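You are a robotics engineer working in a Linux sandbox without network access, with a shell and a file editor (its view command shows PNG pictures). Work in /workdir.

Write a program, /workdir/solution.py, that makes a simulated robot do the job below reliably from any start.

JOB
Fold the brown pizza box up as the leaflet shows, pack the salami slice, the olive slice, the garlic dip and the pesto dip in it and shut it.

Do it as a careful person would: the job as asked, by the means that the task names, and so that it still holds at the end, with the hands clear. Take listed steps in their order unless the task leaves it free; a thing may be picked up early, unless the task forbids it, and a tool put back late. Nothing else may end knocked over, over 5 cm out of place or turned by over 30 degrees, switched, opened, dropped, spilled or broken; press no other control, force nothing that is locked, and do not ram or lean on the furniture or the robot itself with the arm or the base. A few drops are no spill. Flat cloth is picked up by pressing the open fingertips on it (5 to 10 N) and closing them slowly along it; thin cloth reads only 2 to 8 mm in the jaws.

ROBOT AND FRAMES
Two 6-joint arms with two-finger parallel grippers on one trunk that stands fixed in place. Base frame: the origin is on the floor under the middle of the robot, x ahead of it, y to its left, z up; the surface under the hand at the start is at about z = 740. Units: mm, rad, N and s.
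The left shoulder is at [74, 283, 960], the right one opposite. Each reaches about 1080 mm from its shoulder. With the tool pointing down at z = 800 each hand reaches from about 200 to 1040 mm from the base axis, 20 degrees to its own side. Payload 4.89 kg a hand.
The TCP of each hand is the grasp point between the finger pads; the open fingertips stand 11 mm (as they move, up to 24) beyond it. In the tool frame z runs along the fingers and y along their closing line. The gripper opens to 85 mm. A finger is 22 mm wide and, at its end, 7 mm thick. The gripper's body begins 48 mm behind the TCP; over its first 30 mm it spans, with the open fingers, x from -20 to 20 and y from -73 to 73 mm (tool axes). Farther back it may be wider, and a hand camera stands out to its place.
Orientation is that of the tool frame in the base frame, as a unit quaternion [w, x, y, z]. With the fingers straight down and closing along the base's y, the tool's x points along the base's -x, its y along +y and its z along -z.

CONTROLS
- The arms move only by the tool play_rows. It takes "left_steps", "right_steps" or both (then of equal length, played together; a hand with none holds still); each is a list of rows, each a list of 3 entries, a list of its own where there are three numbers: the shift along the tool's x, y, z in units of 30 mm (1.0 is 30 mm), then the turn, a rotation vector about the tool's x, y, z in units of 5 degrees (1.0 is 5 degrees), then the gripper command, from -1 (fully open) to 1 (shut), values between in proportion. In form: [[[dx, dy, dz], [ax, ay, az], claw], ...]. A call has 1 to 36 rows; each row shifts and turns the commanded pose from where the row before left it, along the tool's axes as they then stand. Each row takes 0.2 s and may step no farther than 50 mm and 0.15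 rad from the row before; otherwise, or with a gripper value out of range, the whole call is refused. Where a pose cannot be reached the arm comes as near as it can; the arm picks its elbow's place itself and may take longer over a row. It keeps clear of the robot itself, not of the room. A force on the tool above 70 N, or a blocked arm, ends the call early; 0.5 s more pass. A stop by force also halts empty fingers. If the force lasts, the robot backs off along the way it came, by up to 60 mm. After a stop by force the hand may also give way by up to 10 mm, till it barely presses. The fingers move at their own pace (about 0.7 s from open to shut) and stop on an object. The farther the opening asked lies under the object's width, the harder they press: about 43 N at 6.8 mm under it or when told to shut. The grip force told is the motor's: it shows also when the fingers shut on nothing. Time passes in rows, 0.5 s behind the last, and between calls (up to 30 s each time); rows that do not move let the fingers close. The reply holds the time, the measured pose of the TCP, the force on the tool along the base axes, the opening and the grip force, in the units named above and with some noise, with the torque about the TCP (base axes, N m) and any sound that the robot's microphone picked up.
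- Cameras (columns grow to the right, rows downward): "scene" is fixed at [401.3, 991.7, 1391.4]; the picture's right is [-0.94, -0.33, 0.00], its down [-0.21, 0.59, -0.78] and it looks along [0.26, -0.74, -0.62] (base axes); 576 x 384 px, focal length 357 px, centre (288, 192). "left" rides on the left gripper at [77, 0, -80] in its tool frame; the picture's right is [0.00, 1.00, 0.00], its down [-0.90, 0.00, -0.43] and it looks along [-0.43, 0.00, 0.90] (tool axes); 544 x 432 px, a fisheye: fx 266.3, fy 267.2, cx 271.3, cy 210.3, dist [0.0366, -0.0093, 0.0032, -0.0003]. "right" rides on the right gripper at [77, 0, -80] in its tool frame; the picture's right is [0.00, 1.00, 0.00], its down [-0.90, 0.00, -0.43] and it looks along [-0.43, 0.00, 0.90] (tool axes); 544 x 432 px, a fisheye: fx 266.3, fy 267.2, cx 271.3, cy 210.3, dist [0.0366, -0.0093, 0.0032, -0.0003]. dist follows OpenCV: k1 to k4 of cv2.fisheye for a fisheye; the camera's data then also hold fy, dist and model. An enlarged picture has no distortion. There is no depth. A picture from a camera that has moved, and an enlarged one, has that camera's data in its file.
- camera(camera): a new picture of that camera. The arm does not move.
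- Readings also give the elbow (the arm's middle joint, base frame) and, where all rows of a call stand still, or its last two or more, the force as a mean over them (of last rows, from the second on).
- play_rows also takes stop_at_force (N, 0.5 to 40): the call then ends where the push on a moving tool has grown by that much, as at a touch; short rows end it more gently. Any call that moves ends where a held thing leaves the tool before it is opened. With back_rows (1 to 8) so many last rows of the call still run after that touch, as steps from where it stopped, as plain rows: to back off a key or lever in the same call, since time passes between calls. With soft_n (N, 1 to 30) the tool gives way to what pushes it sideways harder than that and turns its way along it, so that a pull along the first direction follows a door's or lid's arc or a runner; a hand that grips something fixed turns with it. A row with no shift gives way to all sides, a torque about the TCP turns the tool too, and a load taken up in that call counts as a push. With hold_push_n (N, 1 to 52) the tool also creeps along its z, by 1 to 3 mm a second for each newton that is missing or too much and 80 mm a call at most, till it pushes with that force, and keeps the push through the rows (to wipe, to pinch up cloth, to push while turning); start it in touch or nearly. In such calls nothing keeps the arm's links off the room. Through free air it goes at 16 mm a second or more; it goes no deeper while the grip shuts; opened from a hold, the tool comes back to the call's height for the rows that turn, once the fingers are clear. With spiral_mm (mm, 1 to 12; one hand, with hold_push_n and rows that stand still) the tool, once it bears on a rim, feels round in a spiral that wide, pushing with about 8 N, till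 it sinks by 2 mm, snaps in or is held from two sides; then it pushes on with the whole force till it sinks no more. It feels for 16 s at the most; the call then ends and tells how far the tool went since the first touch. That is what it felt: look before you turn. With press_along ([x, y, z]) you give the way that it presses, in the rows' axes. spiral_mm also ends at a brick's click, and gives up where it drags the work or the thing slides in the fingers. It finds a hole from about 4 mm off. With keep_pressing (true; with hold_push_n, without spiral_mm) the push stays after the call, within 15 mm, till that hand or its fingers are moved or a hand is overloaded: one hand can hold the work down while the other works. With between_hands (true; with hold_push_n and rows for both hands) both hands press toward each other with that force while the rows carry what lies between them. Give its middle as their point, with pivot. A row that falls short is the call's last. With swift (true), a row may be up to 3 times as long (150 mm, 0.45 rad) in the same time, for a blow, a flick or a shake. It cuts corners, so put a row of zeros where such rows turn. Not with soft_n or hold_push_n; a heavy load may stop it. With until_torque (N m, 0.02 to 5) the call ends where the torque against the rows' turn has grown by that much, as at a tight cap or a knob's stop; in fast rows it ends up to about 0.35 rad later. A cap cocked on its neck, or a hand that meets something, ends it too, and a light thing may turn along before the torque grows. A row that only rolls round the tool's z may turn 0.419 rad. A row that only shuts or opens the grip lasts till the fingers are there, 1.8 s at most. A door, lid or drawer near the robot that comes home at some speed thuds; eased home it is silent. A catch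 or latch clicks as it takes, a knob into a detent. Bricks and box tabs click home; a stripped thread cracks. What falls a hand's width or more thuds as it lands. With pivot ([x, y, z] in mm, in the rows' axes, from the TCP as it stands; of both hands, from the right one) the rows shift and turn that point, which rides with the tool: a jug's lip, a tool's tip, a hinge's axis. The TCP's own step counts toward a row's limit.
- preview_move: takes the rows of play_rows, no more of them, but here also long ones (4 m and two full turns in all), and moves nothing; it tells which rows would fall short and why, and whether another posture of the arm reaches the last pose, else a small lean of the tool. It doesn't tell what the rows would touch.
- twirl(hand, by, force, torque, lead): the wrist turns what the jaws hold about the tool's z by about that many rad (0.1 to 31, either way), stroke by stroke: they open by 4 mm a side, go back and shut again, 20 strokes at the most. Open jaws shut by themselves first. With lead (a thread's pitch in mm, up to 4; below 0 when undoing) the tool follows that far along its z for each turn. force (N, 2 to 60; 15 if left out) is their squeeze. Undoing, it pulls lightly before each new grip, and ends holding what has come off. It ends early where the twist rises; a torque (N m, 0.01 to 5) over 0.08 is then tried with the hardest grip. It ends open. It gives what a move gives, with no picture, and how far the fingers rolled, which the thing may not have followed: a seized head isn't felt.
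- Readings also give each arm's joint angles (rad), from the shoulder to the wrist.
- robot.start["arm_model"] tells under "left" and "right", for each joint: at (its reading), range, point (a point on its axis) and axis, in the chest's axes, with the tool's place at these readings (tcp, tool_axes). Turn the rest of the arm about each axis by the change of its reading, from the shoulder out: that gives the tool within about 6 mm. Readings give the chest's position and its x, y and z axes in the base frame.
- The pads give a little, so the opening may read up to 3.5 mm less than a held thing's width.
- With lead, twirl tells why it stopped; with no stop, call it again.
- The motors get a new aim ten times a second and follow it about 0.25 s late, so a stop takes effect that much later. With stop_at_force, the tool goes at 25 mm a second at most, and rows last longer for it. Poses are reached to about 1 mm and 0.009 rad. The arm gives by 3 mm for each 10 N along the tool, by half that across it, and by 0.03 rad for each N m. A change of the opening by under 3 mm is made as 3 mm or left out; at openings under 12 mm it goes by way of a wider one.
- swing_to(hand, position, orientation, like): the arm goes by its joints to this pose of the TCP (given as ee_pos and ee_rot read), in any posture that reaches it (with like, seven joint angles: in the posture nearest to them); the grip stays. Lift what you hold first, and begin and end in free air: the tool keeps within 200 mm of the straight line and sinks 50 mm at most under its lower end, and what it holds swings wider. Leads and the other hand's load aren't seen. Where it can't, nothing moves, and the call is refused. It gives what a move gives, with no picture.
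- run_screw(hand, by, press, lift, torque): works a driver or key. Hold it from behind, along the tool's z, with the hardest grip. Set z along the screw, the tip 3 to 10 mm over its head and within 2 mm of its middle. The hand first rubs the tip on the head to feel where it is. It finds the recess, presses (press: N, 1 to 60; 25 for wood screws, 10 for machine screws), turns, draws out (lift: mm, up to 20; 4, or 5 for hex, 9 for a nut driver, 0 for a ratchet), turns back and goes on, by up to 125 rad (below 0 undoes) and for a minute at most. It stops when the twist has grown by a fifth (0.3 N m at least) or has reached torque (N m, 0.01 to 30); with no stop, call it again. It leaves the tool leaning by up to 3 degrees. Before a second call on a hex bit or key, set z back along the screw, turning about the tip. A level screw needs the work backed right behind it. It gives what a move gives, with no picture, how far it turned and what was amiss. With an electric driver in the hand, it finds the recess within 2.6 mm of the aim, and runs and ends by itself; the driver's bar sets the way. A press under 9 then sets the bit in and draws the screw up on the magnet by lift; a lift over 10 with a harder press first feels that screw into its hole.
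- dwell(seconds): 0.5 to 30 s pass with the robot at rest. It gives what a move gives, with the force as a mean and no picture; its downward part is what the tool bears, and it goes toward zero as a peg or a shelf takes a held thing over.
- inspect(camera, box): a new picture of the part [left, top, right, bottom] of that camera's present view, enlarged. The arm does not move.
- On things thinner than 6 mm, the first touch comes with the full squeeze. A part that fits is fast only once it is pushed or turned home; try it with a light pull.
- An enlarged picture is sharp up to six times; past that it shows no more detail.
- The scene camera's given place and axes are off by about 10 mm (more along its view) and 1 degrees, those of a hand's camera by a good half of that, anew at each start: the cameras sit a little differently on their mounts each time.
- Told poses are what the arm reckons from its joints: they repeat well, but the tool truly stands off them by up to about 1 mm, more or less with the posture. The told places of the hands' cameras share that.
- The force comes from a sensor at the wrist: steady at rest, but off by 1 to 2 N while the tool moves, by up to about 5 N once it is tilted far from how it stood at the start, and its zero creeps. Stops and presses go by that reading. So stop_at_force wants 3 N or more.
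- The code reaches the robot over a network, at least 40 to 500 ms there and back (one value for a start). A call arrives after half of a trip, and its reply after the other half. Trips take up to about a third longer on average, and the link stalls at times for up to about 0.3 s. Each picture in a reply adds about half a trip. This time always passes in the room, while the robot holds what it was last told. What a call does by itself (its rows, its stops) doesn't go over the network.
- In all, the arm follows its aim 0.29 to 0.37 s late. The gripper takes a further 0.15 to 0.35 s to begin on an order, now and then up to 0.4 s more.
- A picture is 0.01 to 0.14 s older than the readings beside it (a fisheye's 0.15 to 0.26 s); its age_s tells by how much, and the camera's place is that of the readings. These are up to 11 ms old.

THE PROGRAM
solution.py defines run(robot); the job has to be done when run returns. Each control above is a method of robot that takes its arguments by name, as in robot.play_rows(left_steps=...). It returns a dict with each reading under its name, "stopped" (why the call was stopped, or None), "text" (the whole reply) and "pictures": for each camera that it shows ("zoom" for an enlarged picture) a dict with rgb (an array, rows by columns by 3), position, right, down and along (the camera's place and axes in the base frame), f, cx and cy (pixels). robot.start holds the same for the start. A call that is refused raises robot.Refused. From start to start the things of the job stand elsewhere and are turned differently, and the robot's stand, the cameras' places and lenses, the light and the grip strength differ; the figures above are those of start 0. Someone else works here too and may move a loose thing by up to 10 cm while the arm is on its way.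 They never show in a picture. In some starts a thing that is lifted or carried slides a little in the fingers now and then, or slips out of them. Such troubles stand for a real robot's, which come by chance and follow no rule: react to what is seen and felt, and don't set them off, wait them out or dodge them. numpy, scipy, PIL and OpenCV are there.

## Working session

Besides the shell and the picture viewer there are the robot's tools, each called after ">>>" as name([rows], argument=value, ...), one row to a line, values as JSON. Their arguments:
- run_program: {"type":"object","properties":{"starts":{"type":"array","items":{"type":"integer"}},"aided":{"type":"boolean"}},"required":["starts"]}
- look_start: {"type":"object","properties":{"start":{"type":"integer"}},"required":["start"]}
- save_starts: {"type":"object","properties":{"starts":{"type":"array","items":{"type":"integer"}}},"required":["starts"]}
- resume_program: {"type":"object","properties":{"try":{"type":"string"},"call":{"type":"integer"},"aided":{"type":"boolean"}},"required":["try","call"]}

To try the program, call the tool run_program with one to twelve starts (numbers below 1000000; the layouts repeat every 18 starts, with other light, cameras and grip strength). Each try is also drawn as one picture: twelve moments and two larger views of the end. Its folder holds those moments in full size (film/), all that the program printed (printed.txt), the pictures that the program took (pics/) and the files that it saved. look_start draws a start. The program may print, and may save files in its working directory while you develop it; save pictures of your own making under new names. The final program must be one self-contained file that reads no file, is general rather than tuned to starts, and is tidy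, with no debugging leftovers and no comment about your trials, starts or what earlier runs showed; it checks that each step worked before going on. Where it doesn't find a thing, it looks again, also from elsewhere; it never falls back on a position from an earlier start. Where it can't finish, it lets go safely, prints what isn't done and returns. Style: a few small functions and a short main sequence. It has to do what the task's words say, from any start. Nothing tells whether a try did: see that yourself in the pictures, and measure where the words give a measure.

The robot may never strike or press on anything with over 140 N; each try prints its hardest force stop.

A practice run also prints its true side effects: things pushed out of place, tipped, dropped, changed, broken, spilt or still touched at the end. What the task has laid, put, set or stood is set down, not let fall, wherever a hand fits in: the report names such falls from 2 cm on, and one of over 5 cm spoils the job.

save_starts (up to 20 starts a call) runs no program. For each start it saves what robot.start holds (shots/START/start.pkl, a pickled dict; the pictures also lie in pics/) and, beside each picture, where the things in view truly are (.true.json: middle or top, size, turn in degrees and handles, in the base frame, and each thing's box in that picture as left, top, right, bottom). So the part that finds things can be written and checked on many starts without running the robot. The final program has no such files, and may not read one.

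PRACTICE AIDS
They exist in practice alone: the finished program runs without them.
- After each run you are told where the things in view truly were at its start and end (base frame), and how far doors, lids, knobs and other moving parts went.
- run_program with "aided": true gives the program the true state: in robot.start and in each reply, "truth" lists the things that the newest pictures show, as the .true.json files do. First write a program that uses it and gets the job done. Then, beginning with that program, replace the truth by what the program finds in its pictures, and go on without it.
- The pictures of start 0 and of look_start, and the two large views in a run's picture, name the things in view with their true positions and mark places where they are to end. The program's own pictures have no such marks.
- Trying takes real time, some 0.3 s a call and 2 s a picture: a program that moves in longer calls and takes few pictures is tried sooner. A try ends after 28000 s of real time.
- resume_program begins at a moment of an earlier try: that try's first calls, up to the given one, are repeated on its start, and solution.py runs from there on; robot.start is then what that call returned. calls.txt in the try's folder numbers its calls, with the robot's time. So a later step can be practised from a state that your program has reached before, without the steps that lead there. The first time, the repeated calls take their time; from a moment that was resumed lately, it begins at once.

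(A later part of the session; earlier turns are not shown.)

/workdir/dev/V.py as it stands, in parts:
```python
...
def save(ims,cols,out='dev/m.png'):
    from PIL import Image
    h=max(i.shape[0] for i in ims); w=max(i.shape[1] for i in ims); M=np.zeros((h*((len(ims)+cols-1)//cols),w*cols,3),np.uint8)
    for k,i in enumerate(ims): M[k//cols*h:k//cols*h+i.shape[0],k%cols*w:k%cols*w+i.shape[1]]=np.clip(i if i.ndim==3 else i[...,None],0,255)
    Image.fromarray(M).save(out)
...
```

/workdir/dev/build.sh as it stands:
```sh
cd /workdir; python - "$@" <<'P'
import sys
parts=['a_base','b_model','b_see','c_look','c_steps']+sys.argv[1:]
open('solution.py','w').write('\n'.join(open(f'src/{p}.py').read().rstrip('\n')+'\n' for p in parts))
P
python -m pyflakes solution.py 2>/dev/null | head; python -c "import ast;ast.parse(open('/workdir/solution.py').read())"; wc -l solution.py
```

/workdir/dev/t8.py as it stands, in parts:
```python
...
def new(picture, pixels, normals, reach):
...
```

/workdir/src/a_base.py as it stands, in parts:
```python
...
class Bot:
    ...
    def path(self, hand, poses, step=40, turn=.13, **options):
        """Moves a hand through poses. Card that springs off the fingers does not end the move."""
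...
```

```bash
cd /workdir; wc -c runs/103_*/printed.txt | tail -13; cat dev/pk.py; python dev/pk.py 103; python - <<'P'
from PIL import Image
import glob
fs=[sorted(glob.glob(d+'/film/*.png'))[-1] for d in sorted(glob.glob('runs/103_*'))]
W=Image.new('RGB',(480*4,300*3))
for i,f in enumerate(fs): W.paste(Image.open(f).resize((480,300)),(480*(i%4),300*(i//4)))
W.save('dev/m.png')
P
```

```text
0 runs/103_start200/printed.txt
0 runs/103_start201/printed.txt
0 runs/103_start202/printed.txt
0 runs/103_start203/printed.txt
0 runs/103_start204/printed.txt
0 runs/103_start205/printed.txt
0 runs/103_start206/printed.txt
0 runs/103_start207/printed.txt
0 runs/103_start208/printed.txt
0 runs/103_start209/printed.txt
0 runs/103_start210/printed.txt
0 runs/103_start215/printed.txt
0 total
import sys,glob,json,os
import numpy as np
for d in sorted(glob.glob(f'/workdir/runs/{sys.argv[1]}*')):
    fs=[f for f in sorted(glob.glob(d+'/pics/*.json')) if not os.path.basename(f).startswith('000')]
    seq=''.join('L' if 'left' in f else 'r' for f in fs)
    print(os.path.basename(d),len(fs),seq,repr(open(d+'/printed.txt').read()[:150]))
103_start200 54 LLLLLLLrrrLLLrrrrrLLLLLLLLLrrrrrrrrrrrrrrrrrrrrrrrrrLr ''
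103_start201 61 LLLLLLLrrrLLLrrrrrLLLLLLLLLrrrrrrrrrrrrrrrrrrrrrrrrrrrrrrrrLr ''
103_start202 54 LLLLLLLrrrLLLrrrrrLLLLLLLLLrrrrrrrrrrrrrrrrrrrrrrrrrLr ''
103_start203 54 LLLLLLLrrrLLLrrrrrLLLLLLLLLrrrrrrrrrrrrrrrrrrrrrrrrrLr ''
103_start204 69 LLLLLLLrrrLLLrrrrrLLLLLLLLLLLLrrrrrrrrrrrrrrrrrrrrrrrrrrrrrrrrrrrrrLr ''
103_start205 53 LLLLLLrrrLLLrrrrrLLLLLLLLLrrrrrrrrrrrrrrrrrrrrrrrrrLr ''
103_start206 54 LLLLLLLrrrLLLrrrrrLLLLLLLLLrrrrrrrrrrrrrrrrrrrrrrrrrLr ''
103_start207 57 LLLLLLLrrrLLLrrrrrLLLLLLLLLrrrrrrrrrrrrrrrrrrrrrrrrrrrrLr ''
103_start208 56 LLLLLLLrrrLLLrrrrrLLLLLLLLLLLrrrrrrrrrrrrrrrrrrrrrrrrrLr ''
103_start209 55 LLLLLLLLrrrLLLrrrrrLLLLLLLLLrrrrrrrrrrrrrrrrrrrrrrrrrLr ''
103_start210 59 LLLLLLLLrrrLLLrrrrrLLLLLLLLLrrrrrrrrrrrrrrrrrrrrrrrrrrrrrLr ''
103_start215 62 LLLLLLLrrrLLLrrrrrLLLLLLLLLLLrrrrrrrrrrrrrrrrrrrrrrrrrrrrrrrLr ''
```

View /workdir/dev/m.png

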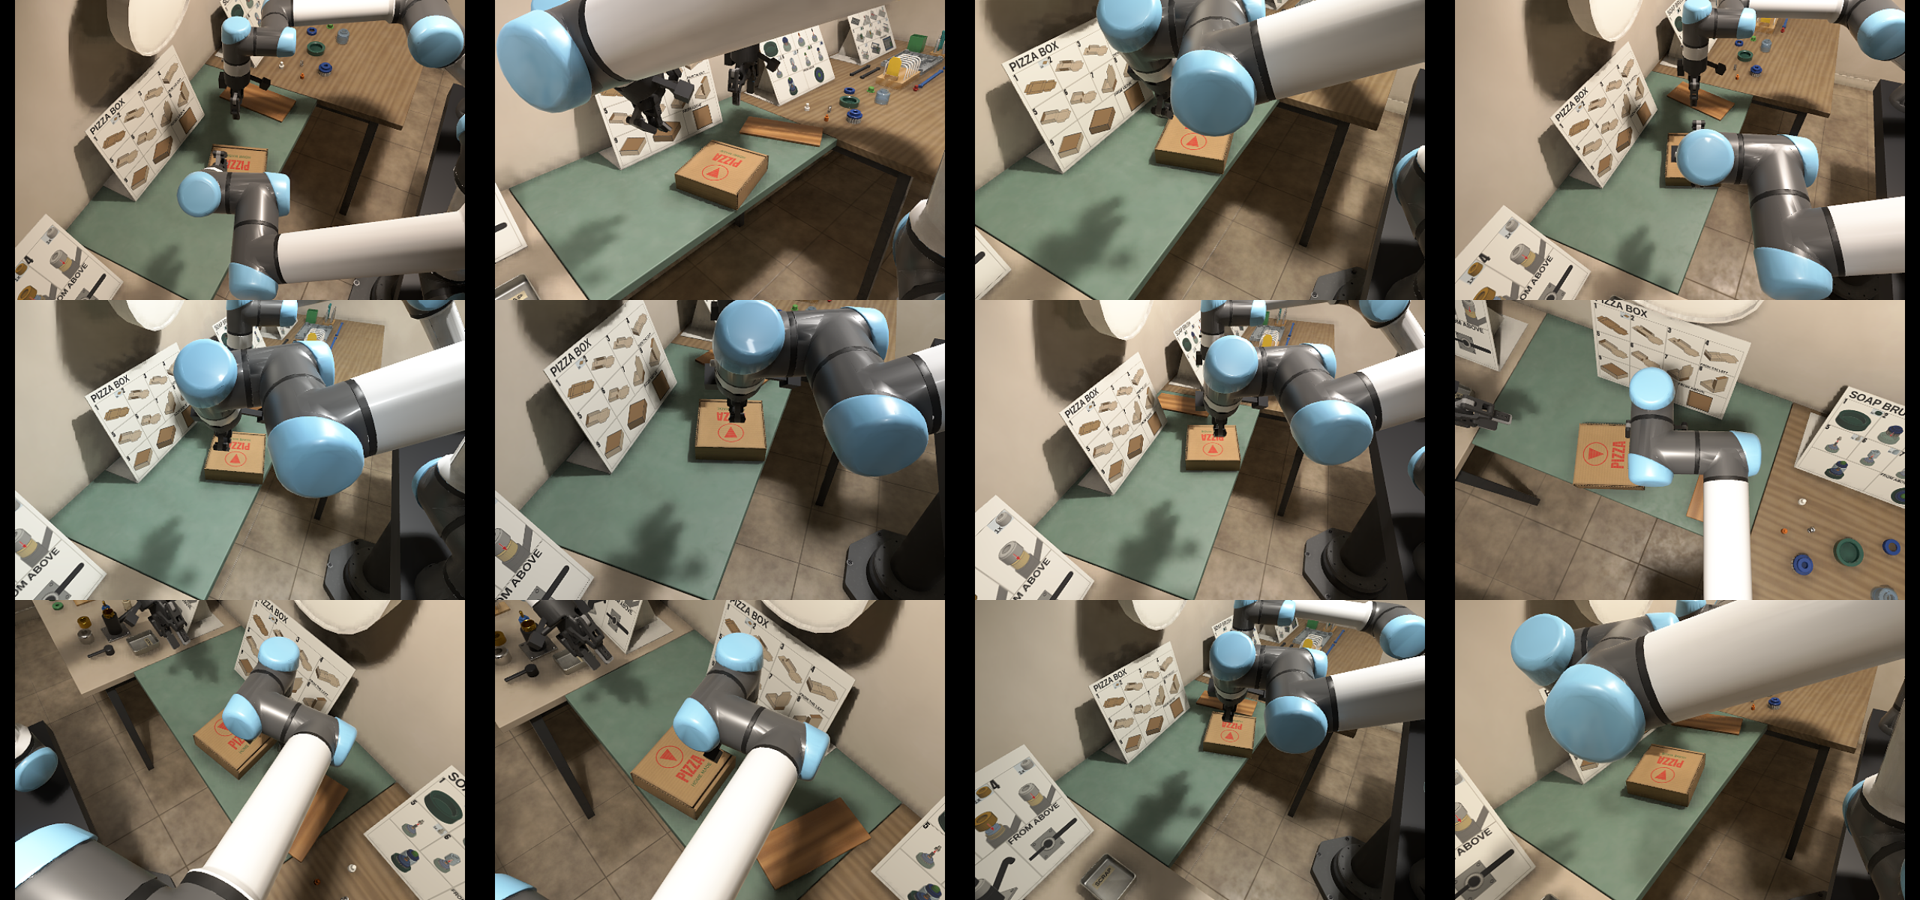

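```bash
cd /workdir && cat dev/pm2.py; ls runs/103_start204/pics/*.png | xargs -n1 basename | tr '\n' ' '; python - <<'P'
from PIL import Image, ImageDraw
import glob,os
fs=[f for f in sorted(glob.glob('runs/103_start204/pics/*.png')) if not os.path.basename(f).startswith('000')][18:30]
W=Image.new('RGB',(408*4,324*3))
for i,f in enumerate(fs):
    im=Image.open(f).resize((408,324)); ImageDraw.Draw(im).text((5,5),os.path.basename(f),fill='yellow'); W.paste(im,(408*(i%4),324*(i//4)))
W.save('dev/m.png')
P
```

```text
exec(open('/workdir/dev/V.py').read())
ims=[]
for spec in sys.argv[1:]:
    d,a,b=spec.split(':'); fs=[f for f in sorted(glob.glob(f'/workdir/runs/{d}/pics/*.png')) if not os.path.basename(f).startswith('000')]
    for f in fs[int(a):int(b) or None]:
        im=cv2.resize(cv2.imread(f)[...,::-1].copy(),None,fx=.4,fy=.4,interpolation=cv2.INTER_AREA); cv2.putText(im,d[-3:]+' '+os.path.basename(f)[:3],(2,14),0,.5,(255,255,0),1); ims.append(im)
save(ims,6)
000_left.png 000_right.png 000_scene.png 002_left.png 005_left.png 008_left.png 010_left.png 013_left.png 023_left.png 033_left.png 039_right.png 042_right.png 044_right.png 051_left.png 061_left.png 070_left.png 085_right.png 092_right.png 100_right.png 119_right.png 127_right.png 133_left.png 144_left.png 149_left.png 157_left.png 164_left.png 171_left.png 185_left.png 187_left.png 189_left.png 203_left.png 217_left.png 225_left.png 232_right.png 234_right.png 236_right.png 251_right.png 253_right.png 255_right.png 274_right.png 276_right.png 278_right.png 280_right.png 290_right.png 298_right.png 300_right.png 304_right.png 306_right.png 309_right.png 311_right.png 313_right.png 329_right.png 331_right.png 333_right.png 343_right.png 351_right.png 353_right.png 357_right.png 359_right.png 361_right.png 371_right.png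 379_right.png 381_right.png 385_right.png 387_right.png 389_right.png 398_right.png 407_right.png 409_right.png 413_right.png 418_left.png 438_right.png 
```

View /workdir/dev/m.png

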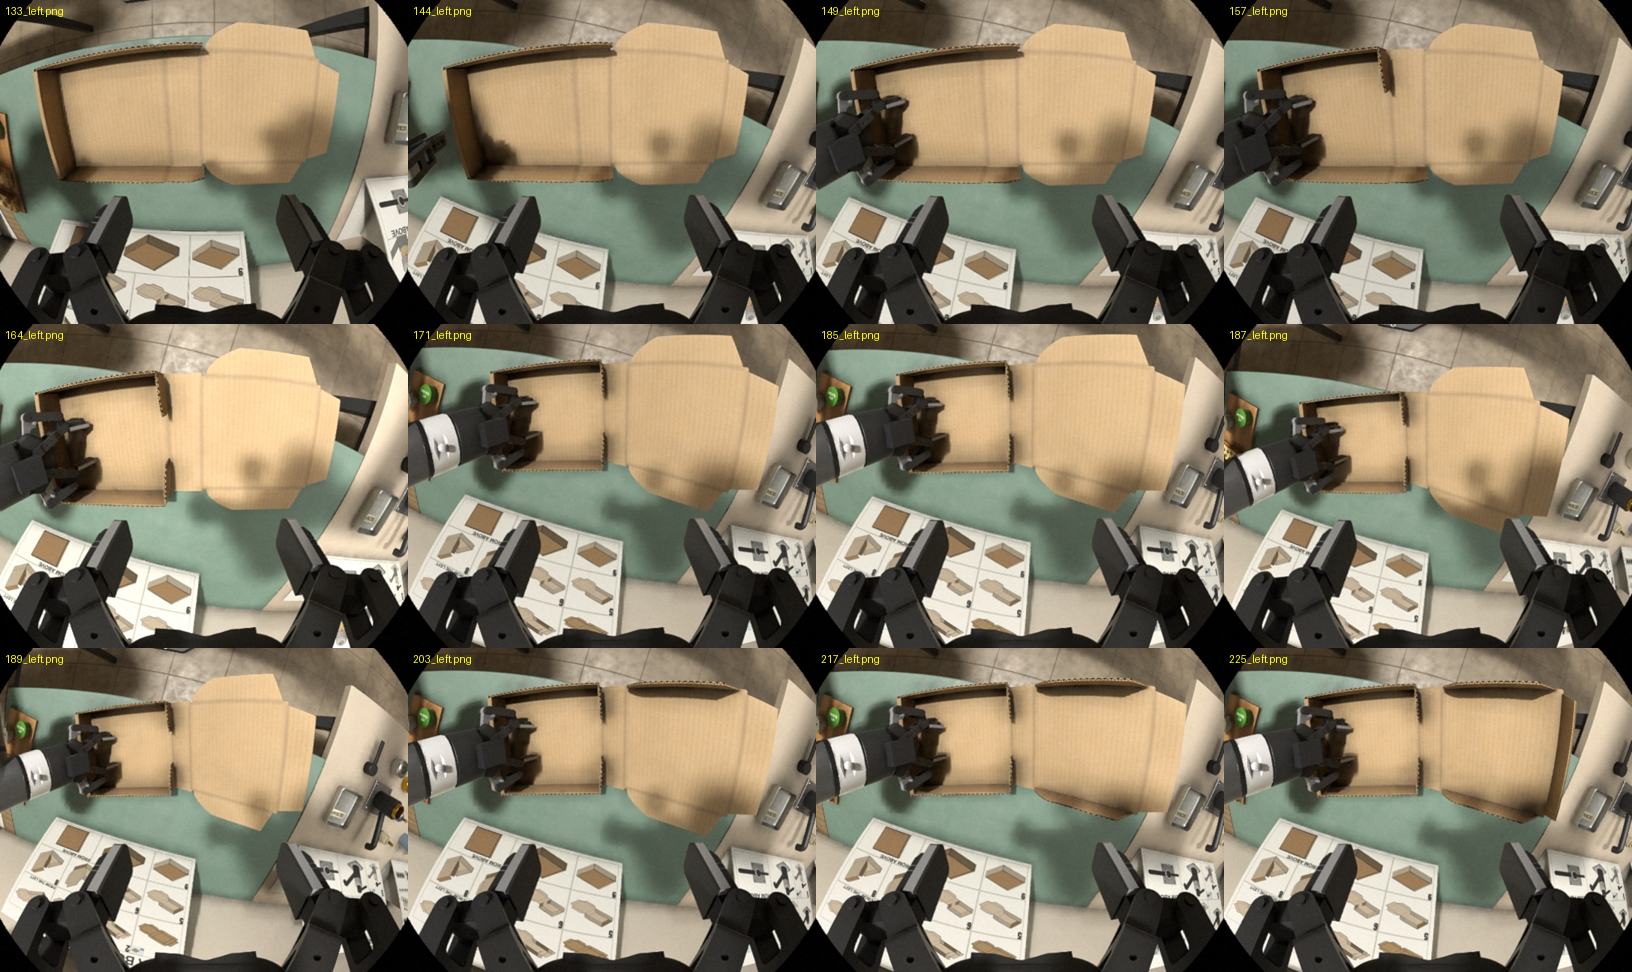

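```bash
cd /workdir && sed -n 171,204p runs/103_start204/calls.txt | tr '\n' ';'; python dev/pm2.py 103_start204:30:67 103_start201:27:59 >/dev/null; python -c "
from PIL import Image; print(Image.open('dev/m.png').size)"
```

```text
171 588.7 s play_rows;172 590.8 s play_rows;173 594.9 s play_rows;174 607.5 s dwell;175 610.0 s play_rows;176 614.2 s play_rows;177 614.3 s camera;178 623.2 s play_rows;179 626.5 s play_rows;180 630.6 s play_rows;181 641.2 s dwell;182 644.1 s play_rows;183 646.6 s play_rows;184 646.7 s camera;185 654.4 s play_rows;186 655.3 s play_rows;187 656.6 s play_rows;188 659.0 s play_rows;189 663.1 s play_rows;190 663.2 s camera;191 669.2 s play_rows;192 669.3 s camera;193 670.9 s play_rows;194 671.0 s camera;195 673.2 s play_rows;196 675.2 s play_rows;197 676.2 s play_rows;198 677.5 s play_rows;199 678.6 s dwell;200 679.3 s play_rows;201 680.8 s play_rows;202 681.9 s play_rows;203 683.2 s play_rows;204 684.3 s dwell;(1308, 2076)
```

View /workdir/dev/m.png

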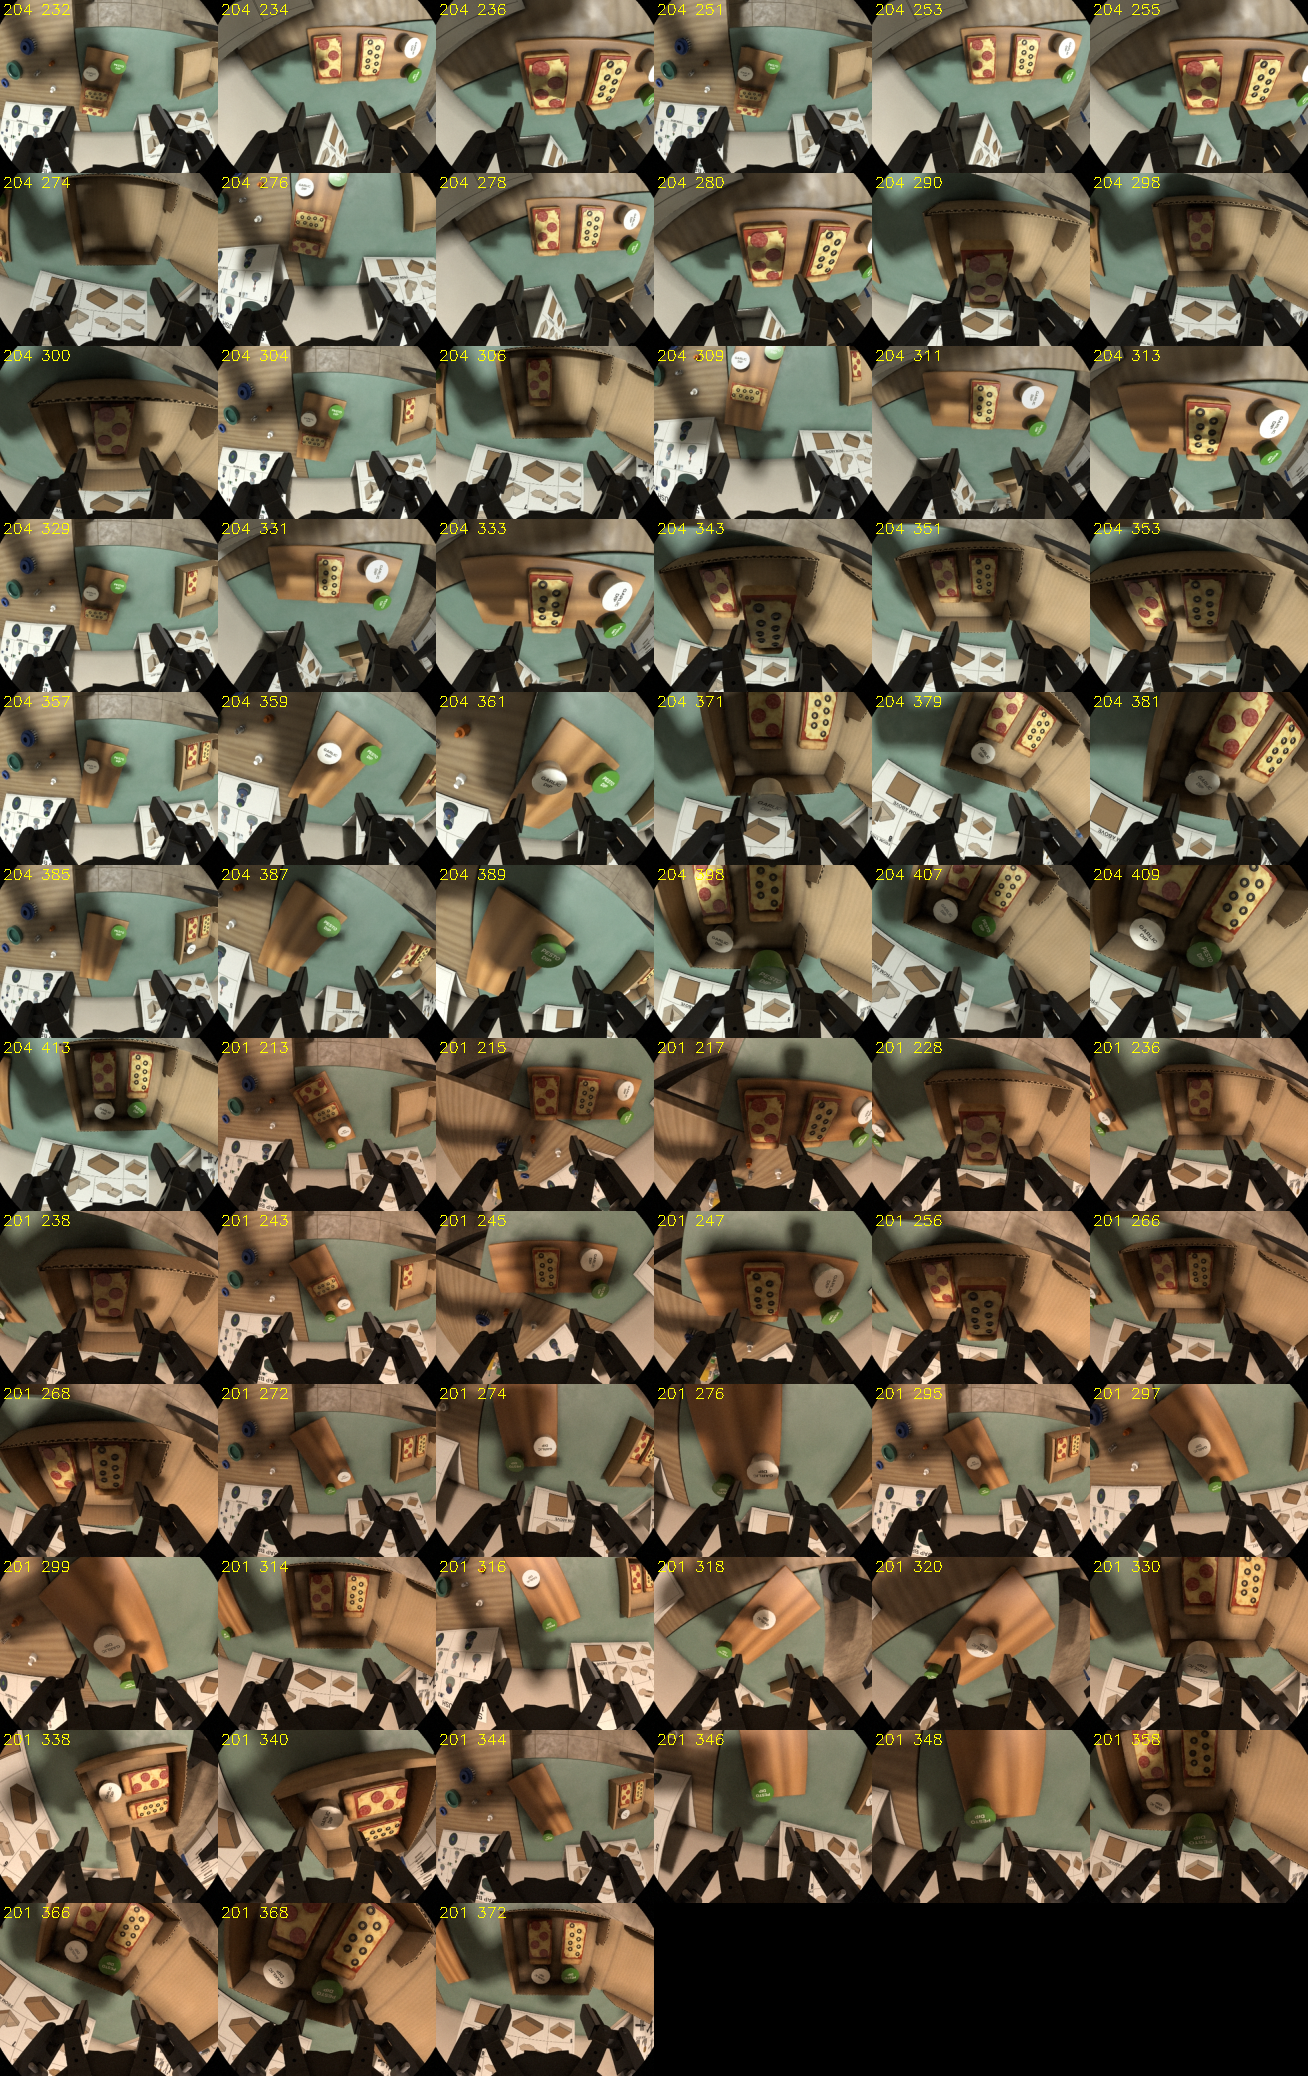

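```bash
cd /workdir && bash dev/build.sh z_log
```

```text
1280 solution.py
```

>>> run_program(starts=[204], aided=true)

```text
start 204: the program ran to its end; ended at 805 s after 307 calls; force stops 0; side effects: none; picture: runs/104_start204/film.png
truly, at the start (base frame, mm): brown pizza box middle [700.0, 134.0, 741.0], turned 22.0 degrees; salami slice middle [847.0, -231.0, 760.0], turned 76.0 degrees; brown pizza box inside top [700.0, 135.0, 743.0], turned 22.0 degrees; olive slice middle [767.0, -211.0, 760.0], turned 76.0 degrees; garlic dip middle [678.0, -225.0, 763.0], turned 76.0 degrees; pesto dip middle [657.0, -147.0, 763.0], turned 76.0 degrees; bristle head middle [578.0, -425.0, 759.0], turned -90.0 degrees; soap valve middle [648.0, -355.0, 752.0], turned -90.0 degrees; pump spring middle [678.0, -425.0, 753.0], turned -90.0 degrees; brown pizza box left back ear middle [547.0, 202.0, 741.0], turned to 0.0 degrees (shut 90.0, open 0.0); pump piston middle [748.0, -380.0, 754.0], turned -90.0 degrees; brown pizza box left lid wing middle [511.0, 318.0, 741.0], turned to 0.0 degrees (shut 90.0, open 0.0); brush stand middle [658.0, -540.0, 751.0], turned -90.0 degrees; brown pizza box left side middle [592.0, 90.0, 741.0], turned to 0.0 degrees (shut 90.0, open 0.0); brown pizza box back wall middle [655.0, 247.0, 741.0], turned to -0.0 degrees (shut 90.0, open 0.0); serving board middle [750.0, -207.0, 745.0], turned 76.0 degrees
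truly, at the end (base frame, mm): brown pizza box middle [661.0, 156.0, 741.0], turned 17.0 degrees; salami slice middle [649.0, 118.0, 753.0], turned 17.0 degrees; brown pizza box inside top [661.0, 158.0, 743.0], turned 17.0 degrees; olive slice middle [626.0, 187.0, 753.0], turned 17.0 degrees; garlic dip middle [723.0, 140.0, 756.0], turned 75.0 degrees; pesto dip middle [698.0, 210.0, 756.0], turned 68.0 degrees; brown pizza box wall top middle [689.0, 67.0, 792.0], turned to 87.0 degrees (shut 90.0, open 0.0); brown pizza box lid flap middle [687.0, 75.0, 772.0], turned to 87.3 degrees (shut 90.0, open 0.0); brown pizza box front wall middle [690.0, 64.0, 767.0], turned to 89.4 degrees (shut 90.0, open 0.0); brown pizza box inner wall middle [688.0, 71.0, 767.0], turned to 92.2 degrees (shut 90.0, open 0.0); brown pizza box lid middle [659.0, 163.0, 792.0], turned to 92.3 degrees (shut 90.0, open 0.0); brown pizza box right lid wing middle [743.0, 186.0, 772.0], turned to 92.7 degrees (shut 90.0, open 0.0); brown pizza box right side middle [749.0, 184.0, 767.0], turned to 89.5 degrees (shut 90.0, open 0.0); brown pizza box left lid wing middle [578.0, 135.0, 772.0], turned to 92.5 degrees (shut 90.0, open 0.0); brown pizza box left side middle [574.0, 129.0, 767.0], turned to 90.1 degrees (shut 90.0, open 0.0); brown pizza box back wall middle [632.0, 250.0, 767.0], turned to 87.5 degrees (shut 90.0, open 0.0)
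truly, parts that move: brown pizza box left back ear turns from 90 (shut) to 0 (open) degrees: 0 at the start, -9.1 to 143.8 on the way, 89.5 at the end; brown pizza box left lid wing turns from 90 (shut) to 0 (open) degrees: 0 at the start, 0 to 155.3 on the way, 92.5 at the end; brown pizza box left side turns from 90 (shut) to 0 (open) degrees: 0 at the start, 0 to 139 on the way, 90.1 at the end; brown pizza box back wall turns from 90 (shut) to 0 (open) degrees: -0 at the start, -0 to 90.5 on the way, 87.5 at the end; brown pizza box lid turns from 90 (shut) to 0 (open) degrees: -0 at the start, -0.5 to 92.3 on the way, 92.3 at the end; brown pizza box right lid wing turns from 90 (shut) to 0 (open) degrees: 0 at the start, 0 to 155.8 on the way, 92.7 at the end; brown pizza box right back ear turns from 90 (shut) to 0 (open) degrees: 0 at the start, -6.1 to 143.2 on the way, 89.4 at the end; brown pizza box lid flap turns from 90 (shut) to 0 (open) degrees: 0 at the start, 0 to 112.2 on the way, 87.3 at the end
```

```bash
cd /workdir && bash dev/build.sh; awk '/raise_lid/{f=1} /fold_flap/{f=0} f' runs/104_start204/log.txt | cut -c1-210 | head -60; grep -E 'held thing|slid|slip' runs/104_start204/log.txt | cut -c1-260
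```

```text
1212 solution.py
132 raise_lid l (-45.2 350.7 58.5) d (-0.2 0.3 0.6) F (-1.3 0.5 1.5) op 84.8 0.1 | (-7.4 -1.6 45.4) 
133 raise_lid l (-45.2 19.6 256.5) d (-0.2 -0.4 -0.6) F (0.4 0.4 0.2) op 85.1 0.0 | (-6.2 -0.4 45.4) 
134 dwell (0.6 0.9 -0.3) (-5.6 -1.3 44.8)
135 raise_lid l (0.0 293.0 354.9) d (0.0 -0.8 0.2) F (-1.1 0.4 0.1) op 84.8 0.1 | (-6.1 -0.7 44.9) 
136 look l (35.0 108.8 299.4) d (-0.0 -1.2 -0.6) F (0.2 0.1 -0.2) op 84.8 0.1 | (-6.2 -0.9 45.0) 
137 T (659.0 157.1 16.3) BW=37 FW=89 IW=92 LBE=86 LFE=90 LS=90 RBE=86 RFE=90 RS=90 WT=87
137 FIT back wall True 352 err (0.6 1.2 0.3) dev (-2.2 1.0) [354, 352, 310, 352, 352, 348]
138 fold_wing l (-142.8 290.1 163.5) d (0.1 1.3 0.6) F (-1.6 0.5 3.8) op 70.1 0.0 | (-6.1 -1.2 45.2) 
139 fold_wing l (-127.7 263.8 142.9) d (-0.4 0.6 1.5) F (-1.9 -1.7 3.2) op 2.9 30.1 | (-6.3 -1.0 44.8) 
140 fold_wing l (-64.2 243.0 167.4) d (-0.3 1.0 0.7) F (0.4 -0.0 -0.1) op 3.2 29.5 | (-6.7 -0.2 44.8) 
141 dwell (-0.7 -0.2 -0.4) (-7.0 -0.4 45.0)
142 fold_wing l (-111.3 265.2 217.6) d (-0.6 1.9 -0.5) F (-0.8 -0.1 1.0) op 30.1 0.1 | (-5.7 -1.4 44.8) 
143 fold_wing l (-112.2 277.4 118.3) d (-1.0 2.0 -0.1) F (-2.8 1.1 4.8) op 67.2 0.1 | (-6.0 -0.3 44.6) 
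144 fold_wing l (-91.0 258.0 143.8) d (-0.9 2.0 -0.0) F (-3.0 1.0 3.5) op 51.2 0.1 | (-6.2 -0.8 44.7) 
145 fold_wing l (-84.2 256.3 150.0) d (-1.5 1.6 0.1) F (-4.6 0.2 4.0) op 12.5 3.7 | (-5.1 -0.8 44.6) 
146 dwell (-1.4 0.3 3.9) (-4.7 -0.6 44.3)
147 fold_wing l (-134.5 324.1 148.1) d (-0.8 1.9 0.0) F (-2.0 0.2 3.7) op 54.7 0.1 | (-4.4 -0.5 43.8) 
148 look l (33.5 111.8 299.7) d (-1.5 1.8 -0.3) F (-0.0 0.3 -0.4) op 85.1 0.0 | (-5.0 -0.7 44.6) 
149 T (661.0 158.1 16.3) BW=38 FW=89 IW=92 LBE=86 LFE=90 LS=90 RBE=86 RFE=90 RS=90 WT=87
149 FIT near wing True 299 err (0.5 1.6 0.4) dev (1.7) [192, 161, 179, 293, 299, 293]
150 fold_wing l (143.0 289.0 163.1) d (0.1 0.2 0.2) F (-2.9 1.8 -0.3) op 70.4 0.1 | (-4.4 -0.4 44.1) 
151 fold_wing l (127.8 263.4 141.5) d (0.4 0.2 0.1) F (-3.5 1.8 -0.6) op 2.9 29.3 | (-4.6 -0.6 44.0) 
152 fold_wing l (64.9 242.8 166.1) d (1.0 0.8 -0.6) F (1.4 -0.1 2.8) op 3.2 29.8 | (-4.5 -0.6 44.0) 
153 dwell (0.4 -0.0 2.6) (-4.5 -1.1 43.8)
154 fold_wing l (111.4 264.1 217.4) d (0.7 0.9 -0.7) F (-0.9 0.4 -0.5) op 30.1 0.0 | (-5.0 -0.9 43.9) 
155 fold_wing l (111.7 275.9 117.3) d (0.5 0.6 -1.1) F (-3.9 2.0 1.2) op 68.0 0.0 | (-4.2 0.1 44.2) 
156 fold_wing l (90.8 257.2 142.6) d (0.7 1.2 -1.2) F (-3.9 1.8 0.9) op 50.9 0.0 | (-4.3 -0.7 43.7) 
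157 fold_wing l (84.3 256.1 148.4) d (1.6 1.4 -1.5) F (-0.2 -0.0 -2.0) op 12.8 3.4 | (-4.8 -0.4 44.0) 
158 dwell (-2.6 0.7 -2.0) (-4.9 -0.3 43.8)
159 fold_wing l (134.1 324.2 147.2) d (0.4 2.1 -0.9) F (-4.0 1.6 0.2) op 54.4 0.0 | (-5.1 -1.3 43.9) 
160 look l (36.3 110.5 298.8) d (1.3 0.5 -1.2) F (1.0 0.5 -0.2) op 85.1 0.1 | (-4.1 -0.7 43.4) 
161 T (661.2 158.5 16.8) BW=38 FW=89 IW=92 LBE=86 LFE=90 LS=90 RBE=86 RFE=90 RS=90 WT=87
161 FIT far wing True 289 err (0.3 1.4 0.4) dev (2.0) [172, 139, 171, 290, 288, 289]
56 park r (-3.8 -44.5 42.8) d (0.0 0.0 0.0) F (-0.3 -0.8 0.6) op 30.1 0.1 | (0.1 -0.2 -0.5) stopped in row 1 (right hand): the held thing left the tool; the commanded pose is now the measured one
82 fold_front r (-0.2 -86.0 55.5) d (0.0 0.0 0.0) F (-0.4 1.8 3.0) op 25.3 2.3 | (-5.2 1.0 45.5) stopped in row 36 (right hand): the held thing left the tool; the commanded pose is now the measured one
100 fold_tray l (-5.7 57.0 45.1) d (0.0 0.0 0.0) F (-1.7 -0.0 -0.3) op 49.9 0.0 | (0.2 -0.1 0.0) stopped in row 1 (left hand): the held thing left the tool; the commanded pose is now the measured one
105 slide_tray r (-0.9 -93.5 84.1) d (-0.9 -0.5 0.9) F (-0.2 -0.2 0.1) op 36.0 0.1 | (0.2 0.2 -0.7) 
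106 slide_tray r (-1.0 -93.5 52.1) d (-0.1 0.0 0.0) F (-0.3 -0.2 0.2) op 36.0 0.1 | (0.1 0.1 -0.6) 
107 slide_tray r (-0.1 -93.3 52.6) d (-0.1 -0.3 0.0) F (-0.3 -0.2 0.2) op 9.6 22.3 | (0.1 0.1 -0.8) 
108 slide_tray r (18.9 -75.3 52.6) d (-0.5 -0.0 0.0) F (-0.2 -0.7 0.6) op 9.6 22.5 | (0.2 -0.0 -0.7) 
111 slide_tray r (-0.1 -93.0 92.6) d (-0.1 -0.0 0.0) F (-0.4 -0.3 0.4) op 35.5 0.1 | (-0.2 0.1 -0.9) 
112 slide_tray r (-0.6 -93.0 119.3) d (-0.5 0.0 -0.7) F (0.3 -0.1 -0.2) op 35.5 0.1 | (0.2 -0.3 -0.9) 
169 fold_lid r (-7.3 -44.1 40.6) d (0.0 0.0 0.0) F (-1.4 -1.0 0.5) op 49.9 0.1 | (0.6 0.1 -0.5) stopped in row 1 (right hand): the held thing left the tool; the commanded pose is now the measured one
296 tuck_flap r (0.2 -96.2 81.4) d (0.0 0.0 0.0) F (-1.5 -1.1 3.3) op 21.6 0.0 | (-1.9 1.2 1.0) stopped in row 22 (right hand): the held thing left the tool; the commanded pose is now the measured one
```

```bash
cd /workdir && cmp solution.py old/solution_103.py && echo same; awk '{printf "%s %.1f %s; ", $1, $2-p, substr($4,1,3); p=$2} NR%1000==0{print ""}' runs/103_start204/calls.txt | tr ';' '\n' | sed -n 136,168p | tr '\n' ';'; echo; uptime
```

```text
same
 136 2.3 pla; 137 0.1 cam; 138 10.6 pla; 139 0.9 pla; 140 1.8 pla; 141 6.6 dwe; 142 7.7 pla; 143 4.5 pla; 144 2.8 pla; 145 4.7 pla; 146 12.6 dwe; 147 2.7 pla; 148 4.2 pla; 149 0.1 cam; 150 3.7 pla; 151 0.1 cam; 152 5.9 pla; 153 0.1 cam; 154 11.0 pla; 155 3.5 pla; 156 7.3 pla; 157 6.6 dwe; 158 4.7 pla; 159 4.5 pla; 160 2.8 pla; 161 4.1 pla; 162 12.7 dwe; 163 2.5 pla; 164 4.1 pla; 165 0.1 cam; 166 11.0 pla; 167 3.0 pla; 168 7.4 pla;
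 07:33:49 up 20:18,  0 users,  load average: 0.15, 0.09, 0.28
```

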